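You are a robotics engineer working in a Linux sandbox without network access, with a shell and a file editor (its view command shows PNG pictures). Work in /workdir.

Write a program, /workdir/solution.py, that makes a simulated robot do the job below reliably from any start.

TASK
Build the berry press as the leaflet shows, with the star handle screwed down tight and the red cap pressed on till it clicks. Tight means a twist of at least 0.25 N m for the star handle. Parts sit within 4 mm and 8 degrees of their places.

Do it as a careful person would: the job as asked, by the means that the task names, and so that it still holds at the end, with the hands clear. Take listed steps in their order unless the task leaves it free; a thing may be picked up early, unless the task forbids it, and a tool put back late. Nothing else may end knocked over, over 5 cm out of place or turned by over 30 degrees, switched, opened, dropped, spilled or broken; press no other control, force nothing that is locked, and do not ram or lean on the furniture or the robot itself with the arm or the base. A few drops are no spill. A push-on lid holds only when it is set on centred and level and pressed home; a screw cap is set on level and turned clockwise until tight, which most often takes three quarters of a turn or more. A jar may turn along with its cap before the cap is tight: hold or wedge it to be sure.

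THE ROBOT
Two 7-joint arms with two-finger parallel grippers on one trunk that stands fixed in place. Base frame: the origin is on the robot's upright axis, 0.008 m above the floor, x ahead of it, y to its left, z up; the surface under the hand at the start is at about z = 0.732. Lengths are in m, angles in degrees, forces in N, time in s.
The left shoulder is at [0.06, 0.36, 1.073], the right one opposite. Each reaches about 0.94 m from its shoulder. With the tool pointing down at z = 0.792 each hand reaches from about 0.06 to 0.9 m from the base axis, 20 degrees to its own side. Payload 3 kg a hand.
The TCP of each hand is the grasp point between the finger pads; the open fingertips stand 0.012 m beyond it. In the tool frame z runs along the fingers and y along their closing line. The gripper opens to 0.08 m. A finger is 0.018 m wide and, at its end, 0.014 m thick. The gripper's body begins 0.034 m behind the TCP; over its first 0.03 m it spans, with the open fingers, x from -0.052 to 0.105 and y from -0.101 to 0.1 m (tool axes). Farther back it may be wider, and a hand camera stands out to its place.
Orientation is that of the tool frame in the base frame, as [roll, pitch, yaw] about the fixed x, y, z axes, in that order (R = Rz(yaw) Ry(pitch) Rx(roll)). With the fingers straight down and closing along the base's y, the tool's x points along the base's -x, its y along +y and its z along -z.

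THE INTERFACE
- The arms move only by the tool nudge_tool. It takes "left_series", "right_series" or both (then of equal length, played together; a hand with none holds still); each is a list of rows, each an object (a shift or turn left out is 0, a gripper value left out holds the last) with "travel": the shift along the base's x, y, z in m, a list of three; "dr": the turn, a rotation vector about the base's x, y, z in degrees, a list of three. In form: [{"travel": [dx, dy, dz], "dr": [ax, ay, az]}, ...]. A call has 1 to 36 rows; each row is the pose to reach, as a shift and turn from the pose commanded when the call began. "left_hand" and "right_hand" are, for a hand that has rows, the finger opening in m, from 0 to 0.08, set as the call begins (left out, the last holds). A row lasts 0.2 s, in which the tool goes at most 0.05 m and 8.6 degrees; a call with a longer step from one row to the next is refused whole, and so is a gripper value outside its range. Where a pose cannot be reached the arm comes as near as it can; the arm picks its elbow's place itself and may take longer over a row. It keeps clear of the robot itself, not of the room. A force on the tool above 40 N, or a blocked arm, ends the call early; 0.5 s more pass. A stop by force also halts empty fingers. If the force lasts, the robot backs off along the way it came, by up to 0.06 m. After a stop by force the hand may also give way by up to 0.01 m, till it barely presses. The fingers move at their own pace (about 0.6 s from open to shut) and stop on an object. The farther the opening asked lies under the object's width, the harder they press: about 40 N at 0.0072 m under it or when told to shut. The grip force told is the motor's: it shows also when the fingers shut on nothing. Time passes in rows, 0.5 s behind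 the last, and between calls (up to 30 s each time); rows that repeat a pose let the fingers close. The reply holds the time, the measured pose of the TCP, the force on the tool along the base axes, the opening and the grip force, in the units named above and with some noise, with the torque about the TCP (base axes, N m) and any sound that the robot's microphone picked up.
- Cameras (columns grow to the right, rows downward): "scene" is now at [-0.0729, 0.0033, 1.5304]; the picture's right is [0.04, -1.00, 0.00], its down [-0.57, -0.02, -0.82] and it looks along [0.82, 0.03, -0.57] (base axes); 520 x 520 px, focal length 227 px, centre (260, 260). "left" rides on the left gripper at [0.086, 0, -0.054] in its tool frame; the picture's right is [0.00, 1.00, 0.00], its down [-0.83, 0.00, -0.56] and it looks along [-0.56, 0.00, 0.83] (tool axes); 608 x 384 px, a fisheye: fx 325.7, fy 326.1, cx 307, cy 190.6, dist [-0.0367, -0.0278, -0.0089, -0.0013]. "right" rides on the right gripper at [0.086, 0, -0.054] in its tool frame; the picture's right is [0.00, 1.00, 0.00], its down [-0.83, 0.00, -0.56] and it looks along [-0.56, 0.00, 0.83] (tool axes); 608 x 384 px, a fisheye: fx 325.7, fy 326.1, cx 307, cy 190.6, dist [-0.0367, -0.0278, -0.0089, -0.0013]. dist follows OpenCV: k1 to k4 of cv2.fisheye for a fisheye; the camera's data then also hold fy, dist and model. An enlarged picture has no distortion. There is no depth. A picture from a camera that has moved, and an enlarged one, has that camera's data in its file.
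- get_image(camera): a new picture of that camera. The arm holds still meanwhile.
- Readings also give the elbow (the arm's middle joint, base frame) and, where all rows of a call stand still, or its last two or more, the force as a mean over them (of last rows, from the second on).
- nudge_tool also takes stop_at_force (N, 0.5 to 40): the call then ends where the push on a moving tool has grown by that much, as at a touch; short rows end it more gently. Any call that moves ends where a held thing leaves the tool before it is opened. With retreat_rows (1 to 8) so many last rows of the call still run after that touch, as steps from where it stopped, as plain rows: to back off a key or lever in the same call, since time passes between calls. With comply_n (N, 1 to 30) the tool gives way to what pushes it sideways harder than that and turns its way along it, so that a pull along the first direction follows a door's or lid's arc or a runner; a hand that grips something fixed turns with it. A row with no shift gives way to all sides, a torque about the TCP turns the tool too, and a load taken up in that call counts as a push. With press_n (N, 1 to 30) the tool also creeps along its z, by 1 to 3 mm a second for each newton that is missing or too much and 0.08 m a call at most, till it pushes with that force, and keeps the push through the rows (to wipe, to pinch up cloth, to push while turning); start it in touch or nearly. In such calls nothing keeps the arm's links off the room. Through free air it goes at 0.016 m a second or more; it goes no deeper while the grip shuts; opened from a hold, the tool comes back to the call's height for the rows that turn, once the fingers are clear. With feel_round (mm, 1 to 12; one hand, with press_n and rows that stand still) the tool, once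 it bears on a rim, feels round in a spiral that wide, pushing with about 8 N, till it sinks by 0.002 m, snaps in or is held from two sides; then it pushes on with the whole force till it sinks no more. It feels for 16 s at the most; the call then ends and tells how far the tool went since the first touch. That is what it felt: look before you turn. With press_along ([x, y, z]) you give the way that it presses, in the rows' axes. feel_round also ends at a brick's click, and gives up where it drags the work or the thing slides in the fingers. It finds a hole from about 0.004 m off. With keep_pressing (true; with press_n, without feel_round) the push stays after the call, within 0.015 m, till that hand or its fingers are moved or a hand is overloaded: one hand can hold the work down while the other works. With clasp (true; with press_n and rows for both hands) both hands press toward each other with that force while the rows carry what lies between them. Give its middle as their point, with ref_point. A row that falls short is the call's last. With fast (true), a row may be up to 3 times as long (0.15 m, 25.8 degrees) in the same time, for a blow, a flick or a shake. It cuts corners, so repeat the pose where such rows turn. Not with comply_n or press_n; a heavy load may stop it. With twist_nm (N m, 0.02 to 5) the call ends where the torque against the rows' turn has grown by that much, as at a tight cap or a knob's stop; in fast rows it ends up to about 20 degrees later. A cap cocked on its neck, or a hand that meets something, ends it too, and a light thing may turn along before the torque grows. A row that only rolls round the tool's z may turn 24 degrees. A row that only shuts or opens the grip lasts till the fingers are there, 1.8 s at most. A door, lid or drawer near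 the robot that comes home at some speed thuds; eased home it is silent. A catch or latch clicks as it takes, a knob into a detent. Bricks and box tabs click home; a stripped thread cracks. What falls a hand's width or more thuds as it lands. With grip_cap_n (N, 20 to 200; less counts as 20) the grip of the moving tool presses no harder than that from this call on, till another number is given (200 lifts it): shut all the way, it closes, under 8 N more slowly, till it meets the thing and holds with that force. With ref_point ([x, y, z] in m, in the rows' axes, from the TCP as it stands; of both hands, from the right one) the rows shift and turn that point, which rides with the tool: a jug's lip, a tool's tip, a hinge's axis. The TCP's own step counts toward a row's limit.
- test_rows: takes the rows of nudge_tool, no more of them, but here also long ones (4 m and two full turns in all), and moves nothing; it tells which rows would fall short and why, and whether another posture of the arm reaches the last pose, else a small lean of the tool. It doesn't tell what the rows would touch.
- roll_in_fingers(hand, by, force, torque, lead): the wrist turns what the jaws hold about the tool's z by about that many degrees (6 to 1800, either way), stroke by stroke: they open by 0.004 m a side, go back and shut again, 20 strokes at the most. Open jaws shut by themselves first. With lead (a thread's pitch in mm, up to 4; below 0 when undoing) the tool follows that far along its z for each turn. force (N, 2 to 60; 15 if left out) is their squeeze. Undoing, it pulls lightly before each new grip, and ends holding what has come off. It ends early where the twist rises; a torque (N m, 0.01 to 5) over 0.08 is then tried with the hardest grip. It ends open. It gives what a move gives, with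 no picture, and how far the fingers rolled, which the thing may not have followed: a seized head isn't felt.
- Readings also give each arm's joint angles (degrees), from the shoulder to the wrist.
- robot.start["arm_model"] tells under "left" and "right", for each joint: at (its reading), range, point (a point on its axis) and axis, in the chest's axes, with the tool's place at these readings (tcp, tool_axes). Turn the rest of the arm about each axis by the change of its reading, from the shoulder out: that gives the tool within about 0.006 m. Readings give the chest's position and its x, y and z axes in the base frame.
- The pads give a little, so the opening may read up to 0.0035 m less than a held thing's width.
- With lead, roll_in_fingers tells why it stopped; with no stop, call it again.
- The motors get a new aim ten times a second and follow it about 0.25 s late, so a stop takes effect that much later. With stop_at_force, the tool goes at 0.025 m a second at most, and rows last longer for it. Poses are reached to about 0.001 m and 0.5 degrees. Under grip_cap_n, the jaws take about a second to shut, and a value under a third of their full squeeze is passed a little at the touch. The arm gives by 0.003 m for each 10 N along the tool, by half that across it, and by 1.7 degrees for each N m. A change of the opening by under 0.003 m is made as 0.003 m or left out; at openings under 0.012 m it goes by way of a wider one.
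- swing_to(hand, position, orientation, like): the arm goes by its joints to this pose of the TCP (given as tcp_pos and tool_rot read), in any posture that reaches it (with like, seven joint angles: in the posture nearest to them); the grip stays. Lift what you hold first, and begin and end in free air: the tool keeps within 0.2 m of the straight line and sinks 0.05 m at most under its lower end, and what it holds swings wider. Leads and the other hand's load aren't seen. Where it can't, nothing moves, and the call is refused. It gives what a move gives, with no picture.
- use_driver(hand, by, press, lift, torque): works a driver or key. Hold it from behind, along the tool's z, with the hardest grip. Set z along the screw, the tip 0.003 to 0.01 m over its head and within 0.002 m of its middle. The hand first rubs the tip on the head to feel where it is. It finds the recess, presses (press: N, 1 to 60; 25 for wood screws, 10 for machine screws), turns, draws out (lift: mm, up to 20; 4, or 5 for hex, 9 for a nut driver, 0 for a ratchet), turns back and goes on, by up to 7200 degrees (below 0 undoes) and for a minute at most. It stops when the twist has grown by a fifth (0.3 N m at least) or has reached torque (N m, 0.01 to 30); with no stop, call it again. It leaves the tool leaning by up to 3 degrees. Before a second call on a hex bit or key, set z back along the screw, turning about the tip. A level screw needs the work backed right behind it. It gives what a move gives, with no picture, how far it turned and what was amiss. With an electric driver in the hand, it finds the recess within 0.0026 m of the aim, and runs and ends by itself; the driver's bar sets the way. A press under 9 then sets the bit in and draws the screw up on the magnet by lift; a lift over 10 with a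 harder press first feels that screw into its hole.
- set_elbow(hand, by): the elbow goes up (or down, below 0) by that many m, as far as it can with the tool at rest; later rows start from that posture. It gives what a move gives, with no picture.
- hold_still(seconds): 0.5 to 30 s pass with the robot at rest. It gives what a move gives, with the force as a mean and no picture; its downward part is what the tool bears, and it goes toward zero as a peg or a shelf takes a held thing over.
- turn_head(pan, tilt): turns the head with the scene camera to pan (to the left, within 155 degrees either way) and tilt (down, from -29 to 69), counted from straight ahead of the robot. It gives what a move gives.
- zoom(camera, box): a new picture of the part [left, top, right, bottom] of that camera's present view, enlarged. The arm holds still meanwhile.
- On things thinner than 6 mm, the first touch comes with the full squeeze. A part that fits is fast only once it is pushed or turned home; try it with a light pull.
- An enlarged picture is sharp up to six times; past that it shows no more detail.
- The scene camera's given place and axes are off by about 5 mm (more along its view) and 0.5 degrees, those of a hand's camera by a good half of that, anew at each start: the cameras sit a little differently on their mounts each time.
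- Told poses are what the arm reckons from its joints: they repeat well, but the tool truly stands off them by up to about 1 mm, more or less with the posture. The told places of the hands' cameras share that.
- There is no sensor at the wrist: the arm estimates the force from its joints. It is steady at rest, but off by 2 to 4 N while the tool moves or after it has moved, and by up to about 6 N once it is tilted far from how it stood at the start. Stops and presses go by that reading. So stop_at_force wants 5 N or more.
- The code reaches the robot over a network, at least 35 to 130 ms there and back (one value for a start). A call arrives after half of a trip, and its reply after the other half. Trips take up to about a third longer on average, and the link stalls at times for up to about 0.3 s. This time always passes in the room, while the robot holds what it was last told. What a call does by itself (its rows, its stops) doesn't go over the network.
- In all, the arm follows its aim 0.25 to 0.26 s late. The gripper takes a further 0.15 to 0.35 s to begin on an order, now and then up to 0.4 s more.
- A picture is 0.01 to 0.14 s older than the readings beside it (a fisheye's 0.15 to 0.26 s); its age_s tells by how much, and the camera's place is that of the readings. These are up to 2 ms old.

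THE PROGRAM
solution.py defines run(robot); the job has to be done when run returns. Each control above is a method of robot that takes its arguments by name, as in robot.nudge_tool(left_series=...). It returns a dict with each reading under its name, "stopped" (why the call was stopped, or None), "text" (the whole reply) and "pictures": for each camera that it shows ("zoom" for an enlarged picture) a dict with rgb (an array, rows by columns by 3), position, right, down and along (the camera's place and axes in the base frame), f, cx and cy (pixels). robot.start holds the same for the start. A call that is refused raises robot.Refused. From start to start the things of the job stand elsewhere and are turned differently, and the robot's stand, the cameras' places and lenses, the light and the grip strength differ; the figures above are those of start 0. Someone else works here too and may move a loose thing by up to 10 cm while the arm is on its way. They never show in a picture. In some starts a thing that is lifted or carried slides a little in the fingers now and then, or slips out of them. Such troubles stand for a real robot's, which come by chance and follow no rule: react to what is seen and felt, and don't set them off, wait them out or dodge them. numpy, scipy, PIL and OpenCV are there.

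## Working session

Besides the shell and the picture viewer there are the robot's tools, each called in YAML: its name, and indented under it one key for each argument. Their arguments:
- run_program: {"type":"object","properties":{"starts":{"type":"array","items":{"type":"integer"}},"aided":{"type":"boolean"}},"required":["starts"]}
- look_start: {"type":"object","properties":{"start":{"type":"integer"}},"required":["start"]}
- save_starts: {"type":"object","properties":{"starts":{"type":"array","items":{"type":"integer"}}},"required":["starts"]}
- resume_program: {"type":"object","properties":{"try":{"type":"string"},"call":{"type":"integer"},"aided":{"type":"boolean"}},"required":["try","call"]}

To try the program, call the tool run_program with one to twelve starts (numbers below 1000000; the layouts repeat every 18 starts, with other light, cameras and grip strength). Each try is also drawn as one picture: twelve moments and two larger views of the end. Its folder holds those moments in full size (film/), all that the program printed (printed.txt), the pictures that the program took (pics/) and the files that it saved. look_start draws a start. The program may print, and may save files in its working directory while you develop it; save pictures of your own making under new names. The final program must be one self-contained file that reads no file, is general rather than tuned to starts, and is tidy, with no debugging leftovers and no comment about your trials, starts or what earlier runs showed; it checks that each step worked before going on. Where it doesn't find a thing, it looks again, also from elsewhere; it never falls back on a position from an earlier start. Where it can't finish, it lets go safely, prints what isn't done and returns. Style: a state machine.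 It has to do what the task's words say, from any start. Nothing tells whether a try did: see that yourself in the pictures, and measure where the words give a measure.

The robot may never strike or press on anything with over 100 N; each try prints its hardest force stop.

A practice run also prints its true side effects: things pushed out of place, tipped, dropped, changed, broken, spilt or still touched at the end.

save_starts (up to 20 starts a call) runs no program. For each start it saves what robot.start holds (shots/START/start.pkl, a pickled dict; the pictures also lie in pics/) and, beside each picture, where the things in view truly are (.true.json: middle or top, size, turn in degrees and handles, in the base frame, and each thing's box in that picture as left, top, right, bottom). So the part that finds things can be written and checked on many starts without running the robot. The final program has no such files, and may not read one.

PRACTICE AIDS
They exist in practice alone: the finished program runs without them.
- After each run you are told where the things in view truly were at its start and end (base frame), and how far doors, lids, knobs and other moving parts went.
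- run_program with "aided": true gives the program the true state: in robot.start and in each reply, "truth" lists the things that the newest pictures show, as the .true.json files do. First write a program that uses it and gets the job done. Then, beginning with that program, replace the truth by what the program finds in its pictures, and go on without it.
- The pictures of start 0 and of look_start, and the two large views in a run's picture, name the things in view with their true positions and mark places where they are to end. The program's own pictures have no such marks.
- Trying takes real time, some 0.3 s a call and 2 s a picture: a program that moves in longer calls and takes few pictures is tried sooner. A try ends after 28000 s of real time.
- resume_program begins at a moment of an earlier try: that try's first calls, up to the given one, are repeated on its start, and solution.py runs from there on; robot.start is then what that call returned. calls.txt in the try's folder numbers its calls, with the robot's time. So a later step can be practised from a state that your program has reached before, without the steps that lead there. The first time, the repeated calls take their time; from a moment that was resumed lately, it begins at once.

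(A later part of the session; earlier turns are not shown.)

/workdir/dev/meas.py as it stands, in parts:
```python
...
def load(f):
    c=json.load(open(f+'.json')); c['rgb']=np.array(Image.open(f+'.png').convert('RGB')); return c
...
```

run_program:
  starts: [600,601,602,603,604,605]
  aided: false

```text
start 600: the program ran to its end; ended at 1202 s after 575 calls; force stops 0; side effects: none; picture: runs/072_start600/film.png
truly, at the start (base frame, m): berry press pan middle [0.647, -0.011, 0.832], turned -95.0 degrees; oak stave middle [0.715, 0.129, 0.792], turned -95.0 degrees; oak stave middle [0.72, 0.181, 0.792], turned -95.0 degrees; oak stave middle [0.724, 0.233, 0.792], turned -95.0 degrees; oak stave middle [0.728, 0.285, 0.792], turned -95.0 degrees; oak stave middle [0.616, 0.137, 0.792], turned -95.0 degrees; oak stave middle [0.62, 0.189, 0.792], turned -95.0 degrees; oak stave middle [0.624, 0.241, 0.792], turned -95.0 degrees; oak stave middle [0.629, 0.293, 0.792], turned -95.0 degrees; basket hoop middle [0.694, -0.195, 0.756], turned -95.0 degrees; pressing plate middle [0.705, -0.42, 0.765], turned 174.0 degrees; spacer block middle [0.488, -0.274, 0.765], turned -145.0 degrees; thrust washer middle [0.598, -0.252, 0.752], turned 15.0 degrees; star handle middle [0.577, -0.147, 0.759], turned -71.0 degrees; spindle cap middle [0.764, 0.334, 0.757], turned -8.0 degrees; berry press leaflet middle [0.878, -0.317, 0.87], turned -94.0 degrees
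truly, at the end (base frame, m): berry press pan middle [0.647, -0.011, 0.832], turned -95.0 degrees; oak stave middle [0.629, 0.024, 0.804], turned 130.0 degrees; oak stave middle [0.663, 0.034, 0.804], turned -95.0 degrees; oak stave middle [0.624, -0.042, 0.804], turned -139.0 degrees; oak stave middle [0.694, 0.018, 0.804], turned -140.0 degrees; oak stave middle [0.613, -0.008, 0.804], turned 175.0 degrees; oak stave middle [0.705, -0.015, 0.804], turned -5.0 degrees; oak stave middle [0.688, -0.047, 0.804], turned -50.0 degrees; oak stave middle [0.655, -0.058, 0.804], turned 86.0 degrees; basket hoop middle [0.658, -0.01, 0.822], turned -81.0 degrees; pressing plate middle [0.659, -0.012, 0.798], turned -159.0 degrees; spacer block middle [0.658, -0.012, 0.841], turned -22.0 degrees; thrust washer middle [0.659, -0.012, 0.868], turned 10.0 degrees; star handle middle [0.659, -0.012, 0.885], turned -111.0 degrees; spindle cap middle [0.659, -0.012, 0.915], turned -17.0 degrees
approach: the pressing plate is not where it should be
approach: the spacer is not where it should be
The press is built.

start 601: the program ran to its end; ended at 1103 s after 527 calls; force stops 0; side effects: none; picture: runs/072_start601/film.png
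truly, at the start (base frame, m): berry press pan middle [0.774, 0.068, 0.843], turned -96.0 degrees; oak stave middle [0.845, 0.207, 0.803], turned -96.0 degrees; oak stave middle [0.851, 0.258, 0.803], turned -96.0 degrees; oak stave middle [0.856, 0.31, 0.803], turned -96.0 degrees; oak stave middle [0.861, 0.362, 0.803], turned -96.0 degrees; oak stave middle [0.746, 0.217, 0.803], turned -96.0 degrees; oak stave middle [0.751, 0.269, 0.803], turned -96.0 degrees; oak stave middle [0.757, 0.32, 0.803], turned -96.0 degrees; oak stave middle [0.762, 0.372, 0.803], turned -96.0 degrees; basket hoop middle [0.822, -0.151, 0.767], turned -40.0 degrees; pressing plate middle [0.81, -0.3, 0.779], turned -138.0 degrees; spacer block middle [0.689, -0.115, 0.78], turned -61.0 degrees; thrust washer middle [0.633, -0.18, 0.763], turned 103.0 degrees; star handle middle [0.642, -0.293, 0.77], turned 106.0 degrees; spindle cap middle [0.693, 0.45, 0.768], turned -2.0 degrees; press parts board middle [0.781, 0.067, 0.761], turned -96.0 degrees
truly, at the end (base frame, m): berry press pan middle [0.734, 0.086, 0.843], turned -103.0 degrees; oak stave middle [0.735, 0.038, 0.815], turned -102.0 degrees; oak stave middle [0.77, 0.044, 0.815], turned -58.0 degrees; oak stave middle [0.707, 0.059, 0.815], turned -147.0 degrees; oak stave middle [0.755, 0.128, 0.815], turned -104.0 degrees; oak stave middle [0.7, 0.093, 0.815], turned 167.0 degrees; oak stave middle [0.721, 0.123, 0.815], turned -58.0 degrees; oak stave middle [0.784, 0.108, 0.815], turned -147.0 degrees; oak stave middle [0.789, 0.074, 0.815], turned 168.0 degrees; basket hoop middle [0.744, 0.082, 0.834], turned -36.0 degrees; pressing plate middle [0.745, 0.083, 0.809], turned -106.0 degrees; spacer block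 middle [0.745, 0.084, 0.852], turned 15.0 degrees; thrust washer middle [0.745, 0.084, 0.879], turned -164.0 degrees; star handle middle [0.746, 0.084, 0.896], turned -1.0 degrees; spindle cap middle [0.746, 0.084, 0.926], turned 3.0 degrees
The press is built.

start 602: the program ran to its end; ended at 1155 s after 546 calls; force stops 0; side effects: none; picture: runs/072_start602/film.png
truly, at the start (base frame, m): berry press pan middle [0.696, -0.06, 0.83], turned -94.0 degrees; oak stave middle [0.763, 0.08, 0.79], turned -94.0 degrees; oak stave middle [0.767, 0.132, 0.79], turned -94.0 degrees; oak stave middle [0.771, 0.184, 0.79], turned -94.0 degrees; oak stave middle [0.775, 0.236, 0.79], turned -94.0 degrees; oak stave middle [0.664, 0.087, 0.79], turned -94.0 degrees; oak stave middle [0.668, 0.139, 0.79], turned -94.0 degrees; oak stave middle [0.671, 0.191, 0.79], turned -94.0 degrees; oak stave middle [0.675, 0.243, 0.79], turned -94.0 degrees; basket hoop middle [0.745, -0.244, 0.754], turned -94.0 degrees; pressing plate middle [0.719, -0.466, 0.764], turned 178.0 degrees; spacer block middle [0.587, -0.236, 0.767], turned -123.0 degrees; thrust washer middle [0.738, -0.364, 0.75], turned 55.0 degrees; star handle middle [0.628, -0.424, 0.757], turned 23.0 degrees; spindle cap middle [0.666, 0.326, 0.755], turned -112.0 degrees; press parts board middle [0.703, -0.061, 0.747], turned -94.0 degrees
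truly, at the end (base frame, m): berry press pan middle [0.667, -0.037, 0.83], turned -95.0 degrees; oak stave middle [0.709, -0.073, 0.802], turned -50.0 degrees; oak stave middle [0.633, -0.034, 0.802], turned 175.0 degrees; oak stave middle [0.683, 0.008, 0.802], turned -95.0 degrees; oak stave middle [0.644, -0.067, 0.802], turned -139.0 degrees; oak stave middle [0.676, -0.082, 0.802], turned -95.0 degrees; oak stave middle [0.725, -0.042, 0.802], turned 175.0 degrees; oak stave middle [0.65, -0.003, 0.802], turned -50.0 degrees; oak stave middle [0.714, -0.008, 0.802], turned 40.0 degrees; basket hoop middle [0.68, -0.036, 0.82], turned -96.0 degrees; pressing plate middle [0.679, -0.038, 0.796], turned -129.0 degrees; spacer block middle [0.678, -0.037, 0.839], turned -68.0 degrees; thrust washer middle [0.679, -0.037, 0.866], turned 65.0 degrees; star handle middle [0.679, -0.038, 0.883], turned 9.0 degrees; spindle cap middle [0.679, -0.038, 0.913], turned -112.0 degrees
The press is built.

start 603: the program ran to its end; ended at 1171 s after 563 calls; force stops 0; side effects: none; picture: runs/072_start603/film.png
truly, at the start (base frame, m): berry press pan middle [0.697, 0.034, 0.826], turned 96.0 degrees; oak stave middle [0.791, 0.152, 0.786], turned -93.0 degrees; oak stave middle [0.794, 0.204, 0.786], turned -93.0 degrees; oak stave middle [0.797, 0.256, 0.786], turned -93.0 degrees; oak stave middle [0.8, 0.308, 0.786], turned -93.0 degrees; oak stave middle [0.692, 0.158, 0.786], turned -93.0 degrees; oak stave middle [0.695, 0.21, 0.786], turned -93.0 degrees; oak stave middle [0.697, 0.262, 0.786], turned -93.0 degrees; oak stave middle [0.7, 0.314, 0.786], turned -93.0 degrees; basket hoop middle [0.778, -0.173, 0.75], turned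 -93.0 degrees; pressing plate middle [0.769, -0.361, 0.762], turned -119.0 degrees; spacer block middle [0.636, -0.154, 0.763], turned 57.0 degrees; thrust washer middle [0.574, -0.313, 0.742], turned 130.0 degrees; star handle middle [0.677, -0.27, 0.753], turned 68.0 degrees; spindle cap middle [0.642, 0.324, 0.751], turned 61.0 degrees; press parts board middle [0.733, 0.01, 0.744], turned -93.0 degrees
truly, at the end (base frame, m): berry press pan middle [0.698, 0.034, 0.826], turned 96.0 degrees; oak stave middle [0.722, 0.004, 0.798], turned -40.0 degrees; oak stave middle [0.656, -0.003, 0.798], turned -129.0 degrees; oak stave middle [0.732, 0.038, 0.798], turned -174.0 degrees; oak stave middle [0.64, 0.028, 0.798], turned -174.0 degrees; oak stave middle [0.691, -0.013, 0.798], turned -84.0 degrees; oak stave middle [0.65, 0.062, 0.798], turned 141.0 degrees; oak stave middle [0.681, 0.079, 0.798], turned 96.0 degrees; oak stave middle [0.715, 0.069, 0.798], turned -129.0 degrees; basket hoop middle [0.687, 0.034, 0.816], turned -86.0 degrees; pressing plate middle [0.685, 0.033, 0.792], turned -83.0 degrees; spacer block middle [0.686, 0.033, 0.835], turned 18.0 degrees; thrust washer middle [0.686, 0.032, 0.862], turned -72.0 degrees; star handle middle [0.686, 0.033, 0.879], turned 19.0 degrees; spindle cap middle [0.686, 0.033, 0.909], turned 68.0 degrees
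approach: the star handle is not where it should be
The press is built.

start 604: the program ran to its end; ended at 1243 s after 608 calls; force stops 0; side effects: none; picture: runs/072_start604/film.png
truly, at the start (base frame, m): berry press pan middle [0.577, -0.115, 0.826], turned 3.0 degrees; oak stave middle [0.666, 0.02, 0.786], turned -92.0 degrees; oak stave middle [0.668, 0.072, 0.786], turned -92.0 degrees; oak stave middle [0.67, 0.124, 0.786], turned -92.0 degrees; oak stave middle [0.672, 0.176, 0.786], turned -92.0 degrees; oak stave middle [0.566, 0.024, 0.786], turned -92.0 degrees; oak stave middle [0.568, 0.076, 0.786], turned -92.0 degrees; oak stave middle [0.57, 0.128, 0.786], turned -92.0 degrees; oak stave middle [0.572, 0.18, 0.786], turned -92.0 degrees; basket hoop middle [0.66, -0.305, 0.75], turned -92.0 degrees; pressing plate middle [0.643, -0.481, 0.762], turned 52.0 degrees; spacer block middle [0.504, -0.307, 0.763], turned -15.0 degrees; thrust washer middle [0.486, -0.447, 0.746], turned -4.0 degrees; star handle middle [0.474, -0.521, 0.745], turned -157.0 degrees; spindle cap middle [0.467, 0.108, 0.741], turned 87.0 degrees; press parts board middle [0.611, -0.123, 0.744], turned -92.0 degrees
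truly, at the end (base frame, m): berry press pan middle [0.578, -0.115, 0.826], turned 3.0 degrees; oak stave middle [0.575, -0.056, 0.798], turned -87.0 degrees; oak stave middle [0.623, -0.1, 0.798], turned -178.0 degrees; oak stave middle [0.607, -0.068, 0.798], turned -132.0 degrees; oak stave middle [0.542, -0.072, 0.798], turned -42.0 degrees; oak stave middle [0.531, -0.106, 0.798], turned 3.0 degrees; oak stave middle [0.546, -0.137, 0.798], turned 48.0 degrees; oak stave middle [0.611, -0.133, 0.798], turned -43.0 degrees; oak stave middle [0.579, -0.149, 0.798], turned 94.0 degrees; basket hoop middle [0.576, -0.102, 0.817], turned -69.0 degrees; pressing plate middle [0.577, -0.103, 0.792], turned 70.0 degrees; spacer block middle [0.577, -0.102, 0.835], turned 55.0 degrees; thrust washer middle [0.578, -0.103, 0.862], turned -15.0 degrees; star handle middle [0.577, -0.103, 0.879], turned -133.0 degrees; spindle cap middle [0.577, -0.103, 0.909], turned 21.0 degrees
carry: the right hand did not arrive: stopped in row 13 (right hand): the held thing left the tool; the commanded pose is now the measured one
carry: the right hand did not arrive: stopped in row 5 (right hand): the held thing left the tool; the commanded pose is now the measured one
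The press is built.

start 605: the program ran to its end; ended at 1162 s after 585 calls; force stops 0; side effects: none; picture: runs/072_start605/film.png
truly, at the start (base frame, m): berry press pan middle [0.687, -0.039, 0.841], turned -174.0 degrees; oak stave middle [0.703, 0.109, 0.801], turned -88.0 degrees; oak stave middle [0.701, 0.161, 0.801], turned -88.0 degrees; oak stave middle [0.699, 0.213, 0.801], turned -88.0 degrees; oak stave middle [0.696, 0.265, 0.801], turned -88.0 degrees; oak stave middle [0.603, 0.105, 0.801], turned -88.0 degrees; oak stave middle [0.601, 0.157, 0.801], turned -88.0 degrees; oak stave middle [0.599, 0.209, 0.801], turned -88.0 degrees; oak stave middle [0.597, 0.261, 0.801], turned -88.0 degrees; basket hoop middle [0.751, -0.221, 0.765], turned 94.0 degrees; pressing plate middle [0.762, -0.429, 0.777], turned 24.0 degrees; spacer block middle [0.574, -0.197, 0.778], turned 99.0 degrees; thrust washer middle [0.528, -0.128, 0.759], turned 124.0 degrees; star handle middle [0.536, -0.441, 0.76], turned 87.0 degrees; spindle cap middle [0.788, 0.239, 0.757], turned 54.0 degrees; press parts board middle [0.658, -0.038, 0.759], turned -88.0 degrees
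truly, at the end (base frame, m): berry press pan middle [0.661, -0.032, 0.841], turned -174.0 degrees; oak stave middle [0.617, -0.049, 0.813], turned -174.0 degrees; oak stave middle [0.692, -0.008, 0.813], turned -129.0 degrees; oak stave middle [0.627, -0.015, 0.813], turned 141.0 degrees; oak stave middle [0.658, 0.0, 0.813], turned 96.0 degrees; oak stave middle [0.708, -0.039, 0.813], turned 6.0 degrees; oak stave middle [0.634, -0.08, 0.813], turned 51.0 degrees; oak stave middle [0.699, -0.073, 0.813], turned -39.0 degrees; oak stave middle [0.668, -0.09, 0.813], turned 96.0 degrees; basket hoop middle [0.663, -0.045, 0.833], turned 100.0 degrees; pressing plate middle [0.663, -0.044, 0.807], turned 61.0 degrees; spacer block middle [0.662, -0.044, 0.85], turned 90.0 degrees; thrust washer middle [0.663, -0.044, 0.877], turned -138.0 degrees; star handle middle [0.663, -0.044, 0.894], turned 171.0 degrees; spindle cap middle [0.663, -0.044, 0.924], turned 61.0 degrees
approach: the washer is not where it should be
The press is built.
```

run_program:
  starts: [606,607,608,609,610,611]
  aided: false

```text
start 606: the program ran to its end; ended at 1386 s after 667 calls; force stops 1, the hardest at 115 N; side effects: none; picture: runs/073_start606/film.png
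truly, at the start (base frame, m): berry press pan middle [0.646, 0.051, 0.837], turned -92.0 degrees; oak stave middle [0.708, 0.195, 0.797], turned -92.0 degrees; oak stave middle [0.71, 0.246, 0.797], turned -92.0 degrees; oak stave middle [0.711, 0.298, 0.797], turned -92.0 degrees; oak stave middle [0.713, 0.35, 0.797], turned -92.0 degrees; oak stave middle [0.608, 0.198, 0.797], turned -92.0 degrees; oak stave middle [0.61, 0.25, 0.797], turned -92.0 degrees; oak stave middle [0.611, 0.302, 0.797], turned -92.0 degrees; oak stave middle [0.613, 0.354, 0.797], turned -92.0 degrees; basket hoop middle [0.703, -0.13, 0.761], turned -92.0 degrees; pressing plate middle [0.672, -0.356, 0.77], turned 67.0 degrees; spacer block middle [0.51, -0.068, 0.771], turned 97.0 degrees; thrust washer middle [0.775, -0.285, 0.755], turned 178.0 degrees; star handle middle [0.546, -0.261, 0.764], turned 133.0 degrees; spindle cap middle [0.662, 0.255, 0.762], turned -72.0 degrees; berry press leaflet middle [0.915, -0.242, 0.876], turned -90.0 degrees
truly, at the end (base frame, m): berry press pan middle [0.647, 0.051, 0.837], turned -92.0 degrees; oak stave middle [0.625, 0.019, 0.809], turned 43.0 degrees; oak stave middle [0.693, 0.082, 0.809], turned -137.0 degrees; oak stave middle [0.66, 0.097, 0.809], turned -92.0 degrees; oak stave middle [0.627, 0.084, 0.809], turned 133.0 degrees; oak stave middle [0.613, 0.052, 0.809], turned 178.0 degrees; oak stave middle [0.705, 0.05, 0.809], turned -2.0 degrees; oak stave middle [0.69, 0.018, 0.809], turned 132.0 degrees; oak stave middle [0.657, 0.007, 0.809], turned 88.0 degrees; basket hoop middle [0.658, 0.053, 0.827], turned -90.0 degrees; pressing plate middle [0.659, 0.05, 0.803], turned 122.0 degrees; spacer block middle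 [0.659, 0.05, 0.846], turned 5.0 degrees; thrust washer middle [0.659, 0.051, 0.873], turned 161.0 degrees; star handle middle [0.659, 0.051, 0.89], turned -168.0 degrees; spindle cap middle [0.659, 0.051, 0.92], turned 161.0 degrees
carry: the left hand did not arrive: stopped (left hand): the force on the tool passed its limit at 115 N (the readings are from after the stop); the commanded pose is now the measured one
park: the stave needs another grip
carry: the stave is not in the fingers
carry: the hoop is not in the fingers
carry: the right hand did not arrive: stopped in row 17 (right hand): the held thing left the tool; the commanded pose is now the measured one
The press is built.

start 607: the program ran to its end; ended at 1084 s after 532 calls; force stops 0; side effects: none; picture: runs/073_start607/film.png
truly, at the start (base frame, m): berry press pan middle [0.672, -0.031, 0.836], turned -93.0 degrees; oak stave middle [0.737, 0.111, 0.796], turned -93.0 degrees; oak stave middle [0.74, 0.163, 0.796], turned -93.0 degrees; oak stave middle [0.743, 0.215, 0.796], turned -93.0 degrees; oak stave middle [0.745, 0.266, 0.796], turned -93.0 degrees; oak stave middle [0.637, 0.116, 0.796], turned -93.0 degrees; oak stave middle [0.64, 0.168, 0.796], turned -93.0 degrees; oak stave middle [0.643, 0.22, 0.796], turned -93.0 degrees; oak stave middle [0.646, 0.272, 0.796], turned -93.0 degrees; basket hoop middle [0.763, -0.23, 0.76], turned -2.0 degrees; pressing plate middle [0.751, -0.36, 0.772], turned -1.0 degrees; spacer block middle [0.655, -0.271, 0.773], turned -153.0 degrees; thrust washer middle [0.626, -0.423, 0.754], turned -78.0 degrees; star handle middle [0.624, -0.351, 0.763], turned 133.0 degrees; spindle cap middle [0.684, 0.354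, 0.761], turned 93.0 degrees; press parts board middle [0.679, -0.031, 0.753], turned -93.0 degrees
truly, at the end (base frame, m): berry press pan middle [0.672, -0.031, 0.836], turned -93.0 degrees; oak stave middle [0.715, -0.066, 0.808], turned -48.0 degrees; oak stave middle [0.686, 0.015, 0.808], turned -93.0 degrees; oak stave middle [0.649, -0.062, 0.808], turned -138.0 degrees; oak stave middle [0.719, -0.001, 0.808], turned -138.0 degrees; oak stave middle [0.682, -0.077, 0.808], turned 87.0 degrees; oak stave middle [0.653, 0.002, 0.808], turned -48.0 degrees; oak stave middle [0.638, -0.029, 0.808], turned -3.0 degrees; oak stave middle [0.73, -0.034, 0.808], turned -3.0 degrees; basket hoop middle [0.685, -0.03, 0.826], turned -94.0 degrees; pressing plate middle [0.684, -0.032, 0.802], turned 11.0 degrees; spacer block middle [0.685, -0.031, 0.845], turned -142.0 degrees; thrust washer middle [0.684, -0.031, 0.872], turned -7.0 degrees; star handle middle [0.684, -0.032, 0.889], turned -169.0 degrees; spindle cap middle [0.684, -0.032, 0.919], turned 99.0 degrees
The press is built.

start 608: the program ran to its end; ended at 1164 s after 554 calls; force stops 0; side effects: none; picture: runs/073_start608/film.png
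truly, at the start (base frame, m): berry press pan middle [0.652, 0.027, 0.836], turned -94.0 degrees; oak stave middle [0.719, 0.167, 0.796], turned -94.0 degrees; oak stave middle [0.723, 0.219, 0.796], turned -94.0 degrees; oak stave middle [0.726, 0.271, 0.796], turned -94.0 degrees; oak stave middle [0.73, 0.323, 0.796], turned -94.0 degrees; oak stave middle [0.619, 0.174, 0.796], turned -94.0 degrees; oak stave middle [0.623, 0.226, 0.796], turned -94.0 degrees; oak stave middle [0.627, 0.278, 0.796], turned -94.0 degrees; oak stave middle [0.63, 0.33, 0.796], turned -94.0 degrees; basket hoop middle [0.701, -0.157, 0.76], turned -94.0 degrees; pressing plate middle [0.683, -0.353, 0.772], turned 137.0 degrees; spacer block middle [0.511, -0.09, 0.77], turned 178.0 degrees; thrust washer middle [0.635, -0.258, 0.756], turned 134.0 degrees; star handle middle [0.539, -0.317, 0.763], turned 27.0 degrees; spindle cap middle [0.797, 0.329, 0.761], turned -5.0 degrees; press parts board middle [0.659, 0.026, 0.754], turned -94.0 degrees
truly, at the end (base frame, m): berry press pan middle [0.652, 0.026, 0.836], turned -94.0 degrees; oak stave middle [0.7, 0.056, 0.808], turned -139.0 degrees; oak stave middle [0.634, 0.061, 0.808], turned 131.0 degrees; oak stave middle [0.667, 0.072, 0.808], turned -94.0 degrees; oak stave middle [0.63, -0.004, 0.808], turned -138.0 degrees; oak stave middle [0.619, 0.028, 0.808], turned 176.0 degrees; oak stave middle [0.711, 0.023, 0.808], turned -4.0 degrees; oak stave middle [0.693, -0.007, 0.808], turned 131.0 degrees; oak stave middle [0.661, -0.02, 0.808], turned 86.0 degrees; basket hoop middle [0.665, 0.027, 0.827], turned -82.0 degrees; pressing plate middle [0.664, 0.026, 0.802], turned -166.0 degrees; spacer block middle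 [0.665, 0.026, 0.845], turned 98.0 degrees; thrust washer middle [0.665, 0.025, 0.872], turned 130.0 degrees; star handle middle [0.664, 0.026, 0.889], turned 9.0 degrees; spindle cap middle [0.664, 0.026, 0.919], turned -1.0 degrees
approach: the star handle is not where it should be
The press is built.

start 609: the program ran to its end; ended at 1101 s after 526 calls; force stops 0; side effects: none; picture: runs/073_start609/film.png
truly, at the start (base frame, m): berry press pan middle [0.619, 0.059, 0.839], turned -90.0 degrees; oak stave middle [0.716, 0.21, 0.799], turned -83.0 degrees; oak stave middle [0.71, 0.262, 0.799], turned -83.0 degrees; oak stave middle [0.704, 0.314, 0.799], turned -83.0 degrees; oak stave middle [0.698, 0.365, 0.799], turned -83.0 degrees; oak stave middle [0.617, 0.199, 0.799], turned -83.0 degrees; oak stave middle [0.611, 0.25, 0.799], turned -83.0 degrees; oak stave middle [0.605, 0.302, 0.799], turned -83.0 degrees; oak stave middle [0.599, 0.354, 0.799], turned -83.0 degrees; basket hoop middle [0.759, -0.112, 0.763], turned -83.0 degrees; pressing plate middle [0.77, -0.279, 0.775], turned -64.0 degrees; spacer block middle [0.669, -0.349, 0.772], turned 121.0 degrees; thrust washer middle [0.602, -0.185, 0.759], turned 47.0 degrees; star handle middle [0.608, -0.107, 0.766], turned 137.0 degrees; spindle cap middle [0.566, 0.394, 0.764], turned 89.0 degrees; press parts board middle [0.683, 0.06, 0.756], turned -83.0 degrees
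truly, at the end (base frame, m): berry press pan middle [0.619, 0.059, 0.839], turned -90.0 degrees; oak stave middle [0.585, 0.06, 0.811], turned 179.0 degrees; oak stave middle [0.664, 0.092, 0.811], turned -135.0 degrees; oak stave middle [0.599, 0.092, 0.811], turned 135.0 degrees; oak stave middle [0.631, 0.106, 0.811], turned 89.0 degrees; oak stave middle [0.677, 0.059, 0.811], turned -1.0 degrees; oak stave middle [0.599, 0.027, 0.811], turned -135.0 degrees; oak stave middle [0.662, 0.028, 0.811], turned 135.0 degrees; oak stave middle [0.63, 0.013, 0.811], turned 91.0 degrees; basket hoop middle [0.63, 0.061, 0.829], turned -50.0 degrees; pressing plate middle [0.631, 0.06, 0.805], turned -49.0 degrees; spacer block middle [0.631, 0.059, 0.848], turned -163.0 degrees; thrust washer middle [0.631, 0.059, 0.875], turned 41.0 degrees; star handle middle [0.631, 0.059, 0.892], turned 134.0 degrees; spindle cap middle [0.631, 0.059, 0.922], turned 95.0 degrees
approach: the washer is not where it should be
The press is built.

start 610: the program ran to its end; ended at 1594 s after 742 calls; force stops 0; side effects: none; picture: runs/073_start610/film.png
truly, at the start (base frame, m): berry press pan middle [0.741, -0.006, 0.825], turned -89.0 degrees; oak stave middle [0.794, 0.14, 0.785], turned -89.0 degrees; oak stave middle [0.793, 0.192, 0.785], turned -89.0 degrees; oak stave middle [0.792, 0.244, 0.785], turned -89.0 degrees; oak stave middle [0.79, 0.296, 0.785], turned -89.0 degrees; oak stave middle [0.694, 0.138, 0.785], turned -89.0 degrees; oak stave middle [0.693, 0.19, 0.785], turned -89.0 degrees; oak stave middle [0.692, 0.242, 0.785], turned -89.0 degrees; oak stave middle [0.69, 0.294, 0.785], turned -89.0 degrees; basket hoop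 middle [0.812, -0.212, 0.749], turned 124.0 degrees; pressing plate middle [0.847, -0.399, 0.76], turned 82.0 degrees; spacer block middle [0.636, 0.112, 0.762], turned 4.0 degrees; thrust washer middle [0.617, -0.208, 0.742], turned -72.0 degrees; star handle middle [0.734, -0.411, 0.743], turned 5.0 degrees; spindle cap middle [0.851, 0.256, 0.75], turned -94.0 degrees; press parts board middle [0.748, -0.006, 0.742], turned -89.0 degrees
truly, at the end (base frame, m): berry press pan middle [0.708, -0.015, 0.825], turned -89.0 degrees; oak stave middle [0.754, -0.046, 0.797], turned -44.0 degrees; oak stave middle [0.766, -0.013, 0.797], turned -179.0 degrees; oak stave middle [0.687, 0.018, 0.797], turned 136.0 degrees; oak stave middle [0.719, 0.031, 0.797], turned -89.0 degrees; oak stave middle [0.721, -0.061, 0.797], turned 91.0 degrees; oak stave middle [0.674, -0.015, 0.797], turned -179.0 degrees; oak stave middle [0.752, 0.019, 0.797], turned 46.0 degrees; oak stave middle [0.688, -0.048, 0.797], turned 46.0 degrees; basket hoop middle [0.721, -0.014, 0.815], turned -177.0 degrees; pressing plate middle [0.719, -0.014, 0.791], turned 84.0 degrees; spacer block middle [0.72, -0.013, 0.834], turned 6.0 degrees; thrust washer middle [0.719, -0.014, 0.861], turned 63.0 degrees; star handle middle [0.72, -0.014, 0.878], turned 16.0 degrees; spindle cap middle [0.72, -0.014, 0.908], turned -127.0 degrees
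carry: the stave is not in the fingers
park: the stave needs another grip
park: the stave needs another grip
carry: the stave is not in the fingers
carry: the left hand did not arrive: stopped in row 6 (left hand): the held thing left the tool; the commanded pose is now the measured one
The press is built.

start 611: the program ran to its end; ended at 1466 s after 686 calls; force stops 0; side effects: none; picture: runs/073_start611/film.png
truly, at the start (base frame, m): berry press pan middle [0.586, 0.051, 0.837], turned 77.0 degrees; oak stave middle [0.655, 0.204, 0.797], turned -85.0 degrees; oak stave middle [0.651, 0.255, 0.797], turned -85.0 degrees; oak stave middle [0.646, 0.307, 0.797], turned -85.0 degrees; oak stave middle [0.642, 0.359, 0.797], turned -85.0 degrees; oak stave middle [0.556, 0.195, 0.797], turned -85.0 degrees; oak stave middle [0.551, 0.247, 0.797], turned -85.0 degrees; oak stave middle [0.547, 0.298, 0.797], turned -85.0 degrees; oak stave middle [0.542, 0.35, 0.797], turned -85.0 degrees; basket hoop middle [0.689, -0.12, 0.761], turned -85.0 degrees; pressing plate middle [0.682, -0.243, 0.773], turned -72.0 degrees; spacer block middle [0.517, -0.225, 0.774], turned 101.0 degrees; thrust washer middle [0.636, -0.371, 0.748], turned -171.0 degrees; star handle middle [0.57, -0.299, 0.764], turned -166.0 degrees; spindle cap middle [0.572, 0.395, 0.762], turned -107.0 degrees; press parts board middle [0.618, 0.055, 0.755], turned -85.0 degrees
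truly, at the end (base frame, m): berry press pan middle [0.586, 0.051, 0.837], turned 77.0 degrees; oak stave middle [0.55, 0.093, 0.809], turned -59.0 degrees; oak stave middle [0.585, 0.099, 0.809], turned 77.0 degrees; oak stave middle [0.53, 0.064, 0.809], turned 167.0 degrees; oak stave middle [0.612, 0.077, 0.809], turned 32.0 degrees; oak stave middle [0.536, 0.03, 0.809], turned 32.0 degrees; oak stave middle [0.62, 0.043, 0.809], turned -13.0 degrees; oak stave middle [0.564, 0.009, 0.809], turned 77.0 degrees; oak stave middle [0.598, 0.016, 0.809], turned -58.0 degrees; basket hoop middle [0.574, 0.054, 0.827], turned -51.0 degrees; pressing plate middle [0.575, 0.053, 0.803], turned -42.0 degrees; spacer block middle [0.574, 0.053, 0.846], turned -17.0 degrees; thrust washer middle [0.575, 0.053, 0.873], turned -178.0 degrees; star handle middle [0.575, 0.054, 0.89], turned 173.0 degrees; spindle cap middle [0.575, 0.054, 0.92], turned -106.0 degrees
carry: the stave is not in the fingers
inspect: the pressing plate is 1 mm beside and 66 mm above its seat
carry: the right hand did not arrive: stopped in row 4 (right hand): the held thing left the tool; the commanded pose is now the measured one
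approach: the red cap is not where it should be
finish: the hoop has shifted
The press is built.
```

```bash
cd /workdir; grep -n -B14 -A12 swing_to runs/073_start606/calls.txt | cut -c1-200 | head -90; cat dev/at.py dev/mkres.py dev/mkres2.py; cat /tmp/s522.py; cat src/e_kin.py
```

```text
171-171 291.8 s nudge_tool
172-172 291.9 s get_image
173-173 293.3 s nudge_tool
174-174 296.5 s nudge_tool
175-175 298.6 s nudge_tool
176-176 300.8 s nudge_tool
177-177 300.9 s get_image
178-178 301.5 s test_rows
179-179 301.7 s test_rows
180-180 301.9 s test_rows
181-181 302.0 s test_rows
182-182 302.2 s test_rows
183-183 302.3 s test_rows
184-184 305.2 s nudge_tool
185:185 307.1 s swing_to
186:186 308.8 s swing_to
187:187 310.6 s swing_to
188:188 312.7 s swing_to
189-189 314.3 s nudge_tool
190-190 315.7 s nudge_tool
191-191 315.9 s test_rows
192-192 321.4 s nudge_tool
193-193 324.6 s nudge_tool
194-194 326.4 s nudge_tool
195-195 328.4 s nudge_tool
196-196 330.4 s nudge_tool
197-197 331.9 s nudge_tool
198-198 332.0 s test_rows
199-199 336.1 s nudge_tool
200-200 336.2 s get_image
"""at.py RUN cols scale CALL... : montage of the hand views at (or next after) those calls"""
import sys,pickle,glob,json,subprocess,numpy as np
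run='/workdir/runs/'+sys.argv[1];log=[l for l in pickle.load(open(run+'/log.pkl','rb')) if l['cam']!='scene'];pics={}
for j in sorted(glob.glob(run+'/pics/*.json')):
    if 'true' in j or 'zoom' in j or 'scene' in j: continue
    pics.setdefault(tuple(np.round(json.load(open(j))['position'],4)),j[:-4]+'png')
L=[next(l for l in log if l['n']>=int(c)) for c in sys.argv[4:]];print([(l['n'],l['state']) for l in L])
subprocess.run(['python','/workdir/mont.py','/workdir/a.png',sys.argv[2],'180',sys.argv[3]]+[pics[tuple(np.round(l['pic']['position'],4))] for l in L])
"""mkres.py RUN CALL script.py : solution.py = src + debug + state at that call + script (defines go(B))"""
import sys,pickle,glob,base64
run,call,script=sys.argv[1],int(sys.argv[2]),sys.argv[3]
log=[l for l in pickle.load(open(f'/workdir/runs/{run}/log.pkl','rb')) if l['n']<=call]
st=dict(log[-1]);st['mounts']={l['cam']:l['mount'] for l in log};st.pop('truth');st.pop('pic')
st['mounts']={**log[0].get('mounts',{}),**st['mounts']}
s=''.join(open(f).read() for f in sorted(glob.glob('/workdir/src/[a-h]_*.py')))+open('/workdir/dev/debug.py').read()
s+=f'''
import base64
_S=pickle.loads(base64.b64decode({base64.b64encode(pickle.dumps(st))!r}))
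def show(B,tag='',names=('stave','hoop')):
    B.arm.view();o=[]
    for t in sorted(_truth,key=lambda t:(t['name'],bearing(within(B.scene.pan.pose,t['centre'])))):
        if t['name'].split()[-1] in names:
            q=within(B.scene.pan.pose,t['centre'])*1000
            o.append(f"{{bearing(q):.0f}}:{{norm(q[:2]):.1f}}/{{t['tilt']}}" if 'stave' in t['name'] else f"{{t['name'].split()[-1]}} {{bearing(q):.0f}}:{{norm(q[:2]):.1f}} z{{q[2]:.0f}} t{{t['tilt']}} y{{t['yaw']}} |")
    print(_n[0],tag,' '.join(o),'F',B.arm.reading('contact_force'),'w',B.arm.opening)
def run(robot):
    global _B
    robot.start.setdefault('arm_model',None)
    B=_B=Build(robot);S=B.scene;_n[0]={call}
    S.pan.pose=_S['pan'];S.bench.pose=S.rack.pose=_S['bench'];S.mount.pose=_S['mounts']['scene']
    if _S.get('leaflet') is not None: S.bench.shape=Shape(BOARD,TABLE,Block(_S['leaflet']))
    for a in B.arms:
        a.mount.pose=_S['mounts'][a.side]
        if a.side==_S['cam']: B.arm=a
    for p,q in zip(S.parts,_S['parts']):
        p.pose=q
        if q is not None:
            seat=min(p.kind.seats,key=lambda s:norm(carry(S.pan.pose,s[:3,3])-p.place))
            if norm((carry(S.pan.pose,seat[:3,3])-p.place)[:2])<.012: p.seat,p.mounted,p.done=seat,True,True
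    if _S['part'] is not None: B.part=S.parts[_S['part']]
    if _S['load'] is not None:
        B.arm.load=Thing(B.part.shape,_S['load']);B.hold=Hold(inv(_S['load']),B.part.kind.holds[0].width,0)
    B.fallback=B.find
    try: go(B)
    except Exception: print(traceback.format_exc())
    if _log: _log[0]['mounts']=_S['mounts']
    pickle.dump(_log,open('log.pkl','wb'));pickle.dump(_fits,open('fits.pkl','wb'))
    print(' '*2500)
def states(B,state,until=()):
    B.survey=state
    for u in until: setattr(B,u,lambda:None)
    B.run()
'''+open(script).read()
open('/workdir/solution.py','w').write(s)
"""mkres2.py CALL script.py : resume a try that has no log; the state comes from the truth"""
import sys,glob
call,script=int(sys.argv[1]),sys.argv[2]
s=''.join(open(f).read() for f in sorted(glob.glob('/workdir/src/[a-h]_*.py')))+open('/workdir/dev/debug.py').read()
m=open('/workdir/dev/mkres.py').read()
s+=m[m.index('def show('):m.index('def run(robot)')].replace('{{','{').replace('}}','}')
s+=m[m.index('def states('):m.index("'''+open(script)")]
s+=f'''
def from_truth(B,T):
    S=B.scene
    P=[t for t in T if 'pan' in t['name']][0]
    S.pan.pose=shift(*P['centre'])@turn('z',P['yaw'])@shift(0,.012,-.085)
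    for p in S.parts: p.pose=None
    for t in T:
        for p in S.parts:
            if p.pose is None and _NAMES[p.kind.name]==t['name'].split()[-1]:
                p.pose=shift(*t['centre'])@turn('z',t['yaw'])
                if S.misfit(p)[0]<.012: p.seat,p.mounted,p.done=S.nearest_seat(p),True,True
                break
def run(robot):
    global _B
    B=_B=Build(robot);S=B.scene;_n[0]={call}
    from_truth(B,robot.start['truth'])
    S.bench.pose=S.rack.pose=shift(BOARD_AT[0],BOARD_AT[1],S.pan.place[2])@turn('z',BOARD_AT[2]+90)
    B.fallback=B.find
    try: go(B)
    except Exception: print(traceback.format_exc())
    pickle.dump(_log,open('log.pkl','wb'));pickle.dump(_fits,open('fits.pkl','wb'))
    print(' '*2500)
def recal(B):
    scene,views=B.scene,[]
    for a in B.arms: a.move(raised(a.pose,.03))
    B.use(None)
    for arm in B.arms:
        ahead = bearing(scene.pan.place - arm.linkage.shoulder)
        for heading, lean in (-80, 0), (-35, 72), (35, 72), (80, 0):
            arm.go_look(scene.pan.place + 0.06 * UP, 0.26, leaning(ahead + heading, lean), scene.obstacles())
            views.append(arm.view())
        arm.go_home(scene.obstacles())
    o=scene.overview()
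    global locate
    keep=locate;true=scene.pan.pose
    def locate(thing,view,others):
        thing.pose=true
        return fit(Doubt(thing,4,(.01,.01,1)),[view],others)
    print('cal',calibrate(scene.pan,[o,*views],scene.things()))
    locate=keep
    scene.find_leaflet([scene.glance(),o])
    scene.take_stock(o)
'''+open(script).read()
open('/workdir/solution.py','w').write(s)
BOARD_AT=(0.661,0.004,-84)
def go(B):
    B.TRIES=9
    S=B.scene;h=S.first(HOOP);h.lose(raised(S.pan.pose,.12));B.part=h;B.arm=B.arms[1]
    recal(B)
    print([(p.kind.name,p.done,p.pose is not None) for p in S.parts])
    cs=B.approach
    B.approach=lambda: None if B.part.kind is PLATE else cs()
    states(B,B.find)
# ---------------------------------------------------------------- kinematics

class Linkage:
    """One arm's joints, for many postures at once. Angles are in radians here.

    The ranges are narrowed to postures with the elbow well bent and the wrist not flipped.
    """

    SEEDS = np.radians([[0, 30, 0, 90, 0, 60, 0], [0, 40, 0, 130, 0, -25, 0]])

    def __init__(self, model, chest):
        self.rest = np.radians(model["at"])
        self.low, self.high = np.radians(model["range"]).T
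        self.low[3:6] = np.radians([44, -125, -30])
        self.high[4] = np.radians(125)
        self.points = carry(chest, model["point"])
        self.axes = unit(np.array(model["axis"]) @ chest[:3, :3].T)
        self.tool = shift(*model["tcp"])
        self.tool[:3, :3] = Rotation.from_matrix(np.array(model["tool_axes"]).T).as_matrix()
        self.tool = chest @ self.tool
        self.shoulder = self.points[0]

    def forward(self, joints):
        """The tool's poses, and a point on each joint's axis with that axis."""
        frame = np.tile(np.eye(4), (len(joints), 1, 1))
        points, axes = [], []
        for point, axis, turned in zip(self.points, self.axes, (joints - self.rest).T):
            points.append(frame[:, :3, :3] @ point + frame[:, :3, 3])
            axes.append(frame[:, :3, :3] @ axis)
            step = np.tile(np.eye(4), (len(joints), 1, 1))
            step[:, :3, :3] = Rotation.from_rotvec(turned[:, None] * axis).as_matrix()
            step[:, :3, 3] = point - step[:, :3, :3] @ point
            frame = frame @ step
        return frame @ self.tool, np.stack(points, 1), np.stack(axes, 1)

    def solve(self, poses, near=None):
        """Postures for the poses, and their strain (infinite where out of reach)."""
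        seeds = self.SEEDS if near is None else near[None]
        joints = np.tile(seeds, (len(poses), 1))
        poses = np.repeat(poses, len(seeds), 0)
        if near is None:
            joints[:, 0] = np.radians(bearing((poses[:, :3, 3] - self.shoulder).T)) * self.axes[0, 2]
        middle, half = (self.high + self.low) / 2, (self.high - self.low) / 2
        for count in range(32):
            tool, points, axes = self.forward(joints)
            miss = np.hstack([(poses - tool)[:, :3, 3], 0.3 * (poses - tool)[:, :3, 2]])
            slope = np.concatenate([np.cross(axes, tool[:, None, :3, 3] - points),
                                    0.3 * np.cross(axes, tool[:, None, :3, 2])], 2)
            ease = -0.2 * ((joints - middle) / half) ** 5 - joints * [0, 0, 0.3, 0, 0, 0, 0]
            ease *= (count < 24) * np.array([1, 1, 1, 1, 1, 1, 0])
            wanted = miss - np.einsum("nji,nj->ni", slope, ease)
            square = slope.transpose(0, 2, 1) @ slope + np.eye(6) * (1e-2 if count < 8 else 1e-4)
            step = ease + (slope @ np.linalg.solve(square, wanted[..., None]))[..., 0]
            step /= np.maximum(1, abs(step).max(1, keepdims=True) / 0.4)
            joints = np.clip(joints + step, self.low, self.high)
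        tool, _, axes = self.forward(joints)
        have, want = tool[:, :3, 0], poses[:, :3, 0]
        joints[:, 6] += np.arctan2((np.cross(have, want) * axes[:, 6]).sum(1), (have * want).sum(1))
        joints[:, 6] -= 2 * np.pi * np.round((joints[:, 6] - (middle if near is None else near)[6]) / (2 * np.pi))
        room = np.degrees(np.minimum(joints - self.low, self.high - joints))
        strain = 2 * np.exp(-room / 14).sum(1) + 0.3 * joints[:, 2] ** 2 + 0.2 * joints[:, 4] ** 2
        strain[(norm(miss, axis=1) > MM) | (room[:, 6] < 6)] = np.inf
        better = np.arange(0, len(poses), len(seeds)) + strain.reshape(-1, len(seeds)).argmin(1)
        return joints[better], strain[better]

    def forearm(self, joints):
        """The centres of balls of FOREARM_RADIUS that cover the forearm in one posture."""
        _, (points,), (axes,) = self.forward(joints[None])
        back, inward = unit(points[3] - points[5]), axes[5] * self.axes[0, 2]
        return points[5] + lattice((0, 0.07, 0.14, 0.21), (0, 0.065)) @ np.stack([back, inward])
```

```bash
cd /workdir && ls runs/073_start606/film; sed -n 160,215p runs/073_start606/calls.txt | tr '\n' ';'; python - <<'EOF'
import json,glob
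for f in sorted(glob.glob('/workdir/runs/073_start606/pics/*_left.json'))[28:42]:
    d=json.load(open(f));print(f[-14:],[round(x,3) for x in d['position']],[round(x,2) for x in d['along']],[round(x,2) for x in d['right']])
EOF
echo; for d in runs/06[2-9]_* runs/07*; do n=$(grep -c swing_to $d/calls.txt 2>/dev/null); [ "${n:-0}" -gt 0 ] && echo -n "$(basename $d):$n "; done
```

```text
00_0s.png
01_37s.png
02_92s.png
03_141s.png
04_226s.png
05_313s.png
06_472s.png
07_648s.png
08_798s.png
09_934s.png
10_1158s.png
11_1386s.png
160 275.7 s nudge_tool;161 276.0 s test_rows;162 278.9 s nudge_tool;163 279.0 s get_image;164 279.3 s test_rows;165 281.4 s nudge_tool;166 281.5 s get_image;167 283.6 s test_rows;168 288.5 s nudge_tool;169 288.6 s get_image;170 289.4 s test_rows;171 291.8 s nudge_tool;172 291.9 s get_image;173 293.3 s nudge_tool;174 296.5 s nudge_tool;175 298.6 s nudge_tool;176 300.8 s nudge_tool;177 300.9 s get_image;178 301.5 s test_rows;179 301.7 s test_rows;180 301.9 s test_rows;181 302.0 s test_rows;182 302.2 s test_rows;183 302.3 s test_rows;184 305.2 s nudge_tool;185 307.1 s swing_to;186 308.8 s swing_to;187 310.6 s swing_to;188 312.7 s swing_to;189 314.3 s nudge_tool;190 315.7 s nudge_tool;191 315.9 s test_rows;192 321.4 s nudge_tool;193 324.6 s nudge_tool;194 326.4 s nudge_tool;195 328.4 s nudge_tool;196 330.4 s nudge_tool;197 331.9 s nudge_tool;198 332.0 s test_rows;199 336.1 s nudge_tool;200 336.2 s get_image;201 336.4 s zoom;202 336.5 s zoom;203 336.6 s zoom;204 336.8 s zoom;205 336.9 s zoom;206 337.0 s zoom;207 337.1 s zoom;208 337.3 s zoom;209 341.1 s test_rows;210 347.9 s nudge_tool;211 348.1 s get_image;212 348.7 s test_rows;213 351.3 s nudge_tool;214 351.4 s get_image;215 352.8 s nudge_tool;/169_left.json [0.603, 0.277, 0.98] [0.05, 0.0, -1.0] [0.03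, 1.0, 0.0]
/172_left.json [0.573, 0.198, 0.975] [0.05, 0.0, -1.0] [0.03, 1.0, 0.0]
/178_left.json [0.573, 0.198, 0.959] [0.06, 0.0, -1.0] [0.03, 1.0, 0.0]
/181_left.json [0.613, 0.088, 1.04] [-0.0, -0.06, -1.0] [1.0, -0.03, -0.0]
/184_left.json [0.614, 0.087, 0.964] [-0.0, -0.06, -1.0] [1.0, -0.04, -0.0]
/191_left.json [0.668, 0.059, 1.004] [-0.01, -0.06, -1.0] [1.0, -0.03, -0.01]
/195_left.json [0.561, 0.063, 1.005] [-0.01, -0.06, -1.0] [1.0, -0.03, -0.01]
/198_left.json [0.717, 0.275, 0.98] [-0.05, -0.0, -1.0] [-0.03, -1.0, 0.0]
/201_left.json [0.746, 0.194, 0.976] [-0.06, 0.01, -1.0] [-0.01, -1.0, -0.01]
/207_left.json [0.745, 0.194, 0.959] [-0.06, 0.01, -1.0] [-0.02, -1.0, -0.0]
/243_left.json [0.604, 0.276, 0.982] [0.06, 0.0, -1.0] [0.03, 1.0, 0.0]
/246_left.json [0.571, 0.2, 0.974] [0.07, 0.0, -1.0] [0.03, 1.0, 0.0]
/252_left.json [0.571, 0.2, 0.959] [0.07, -0.0, -1.0] [0.03, 1.0, -0.0]
/256_left.json [0.599, 0.045, 1.039] [0.04, -0.04, -1.0] [0.72, 0.69, 0.0]

064_start515:2 064_start523:4 068_start511:3 068_start522:2 068_start531:3 070_start553:8 070_start554:2 072_start600:2 073_start606:4 073_start610:7 
```

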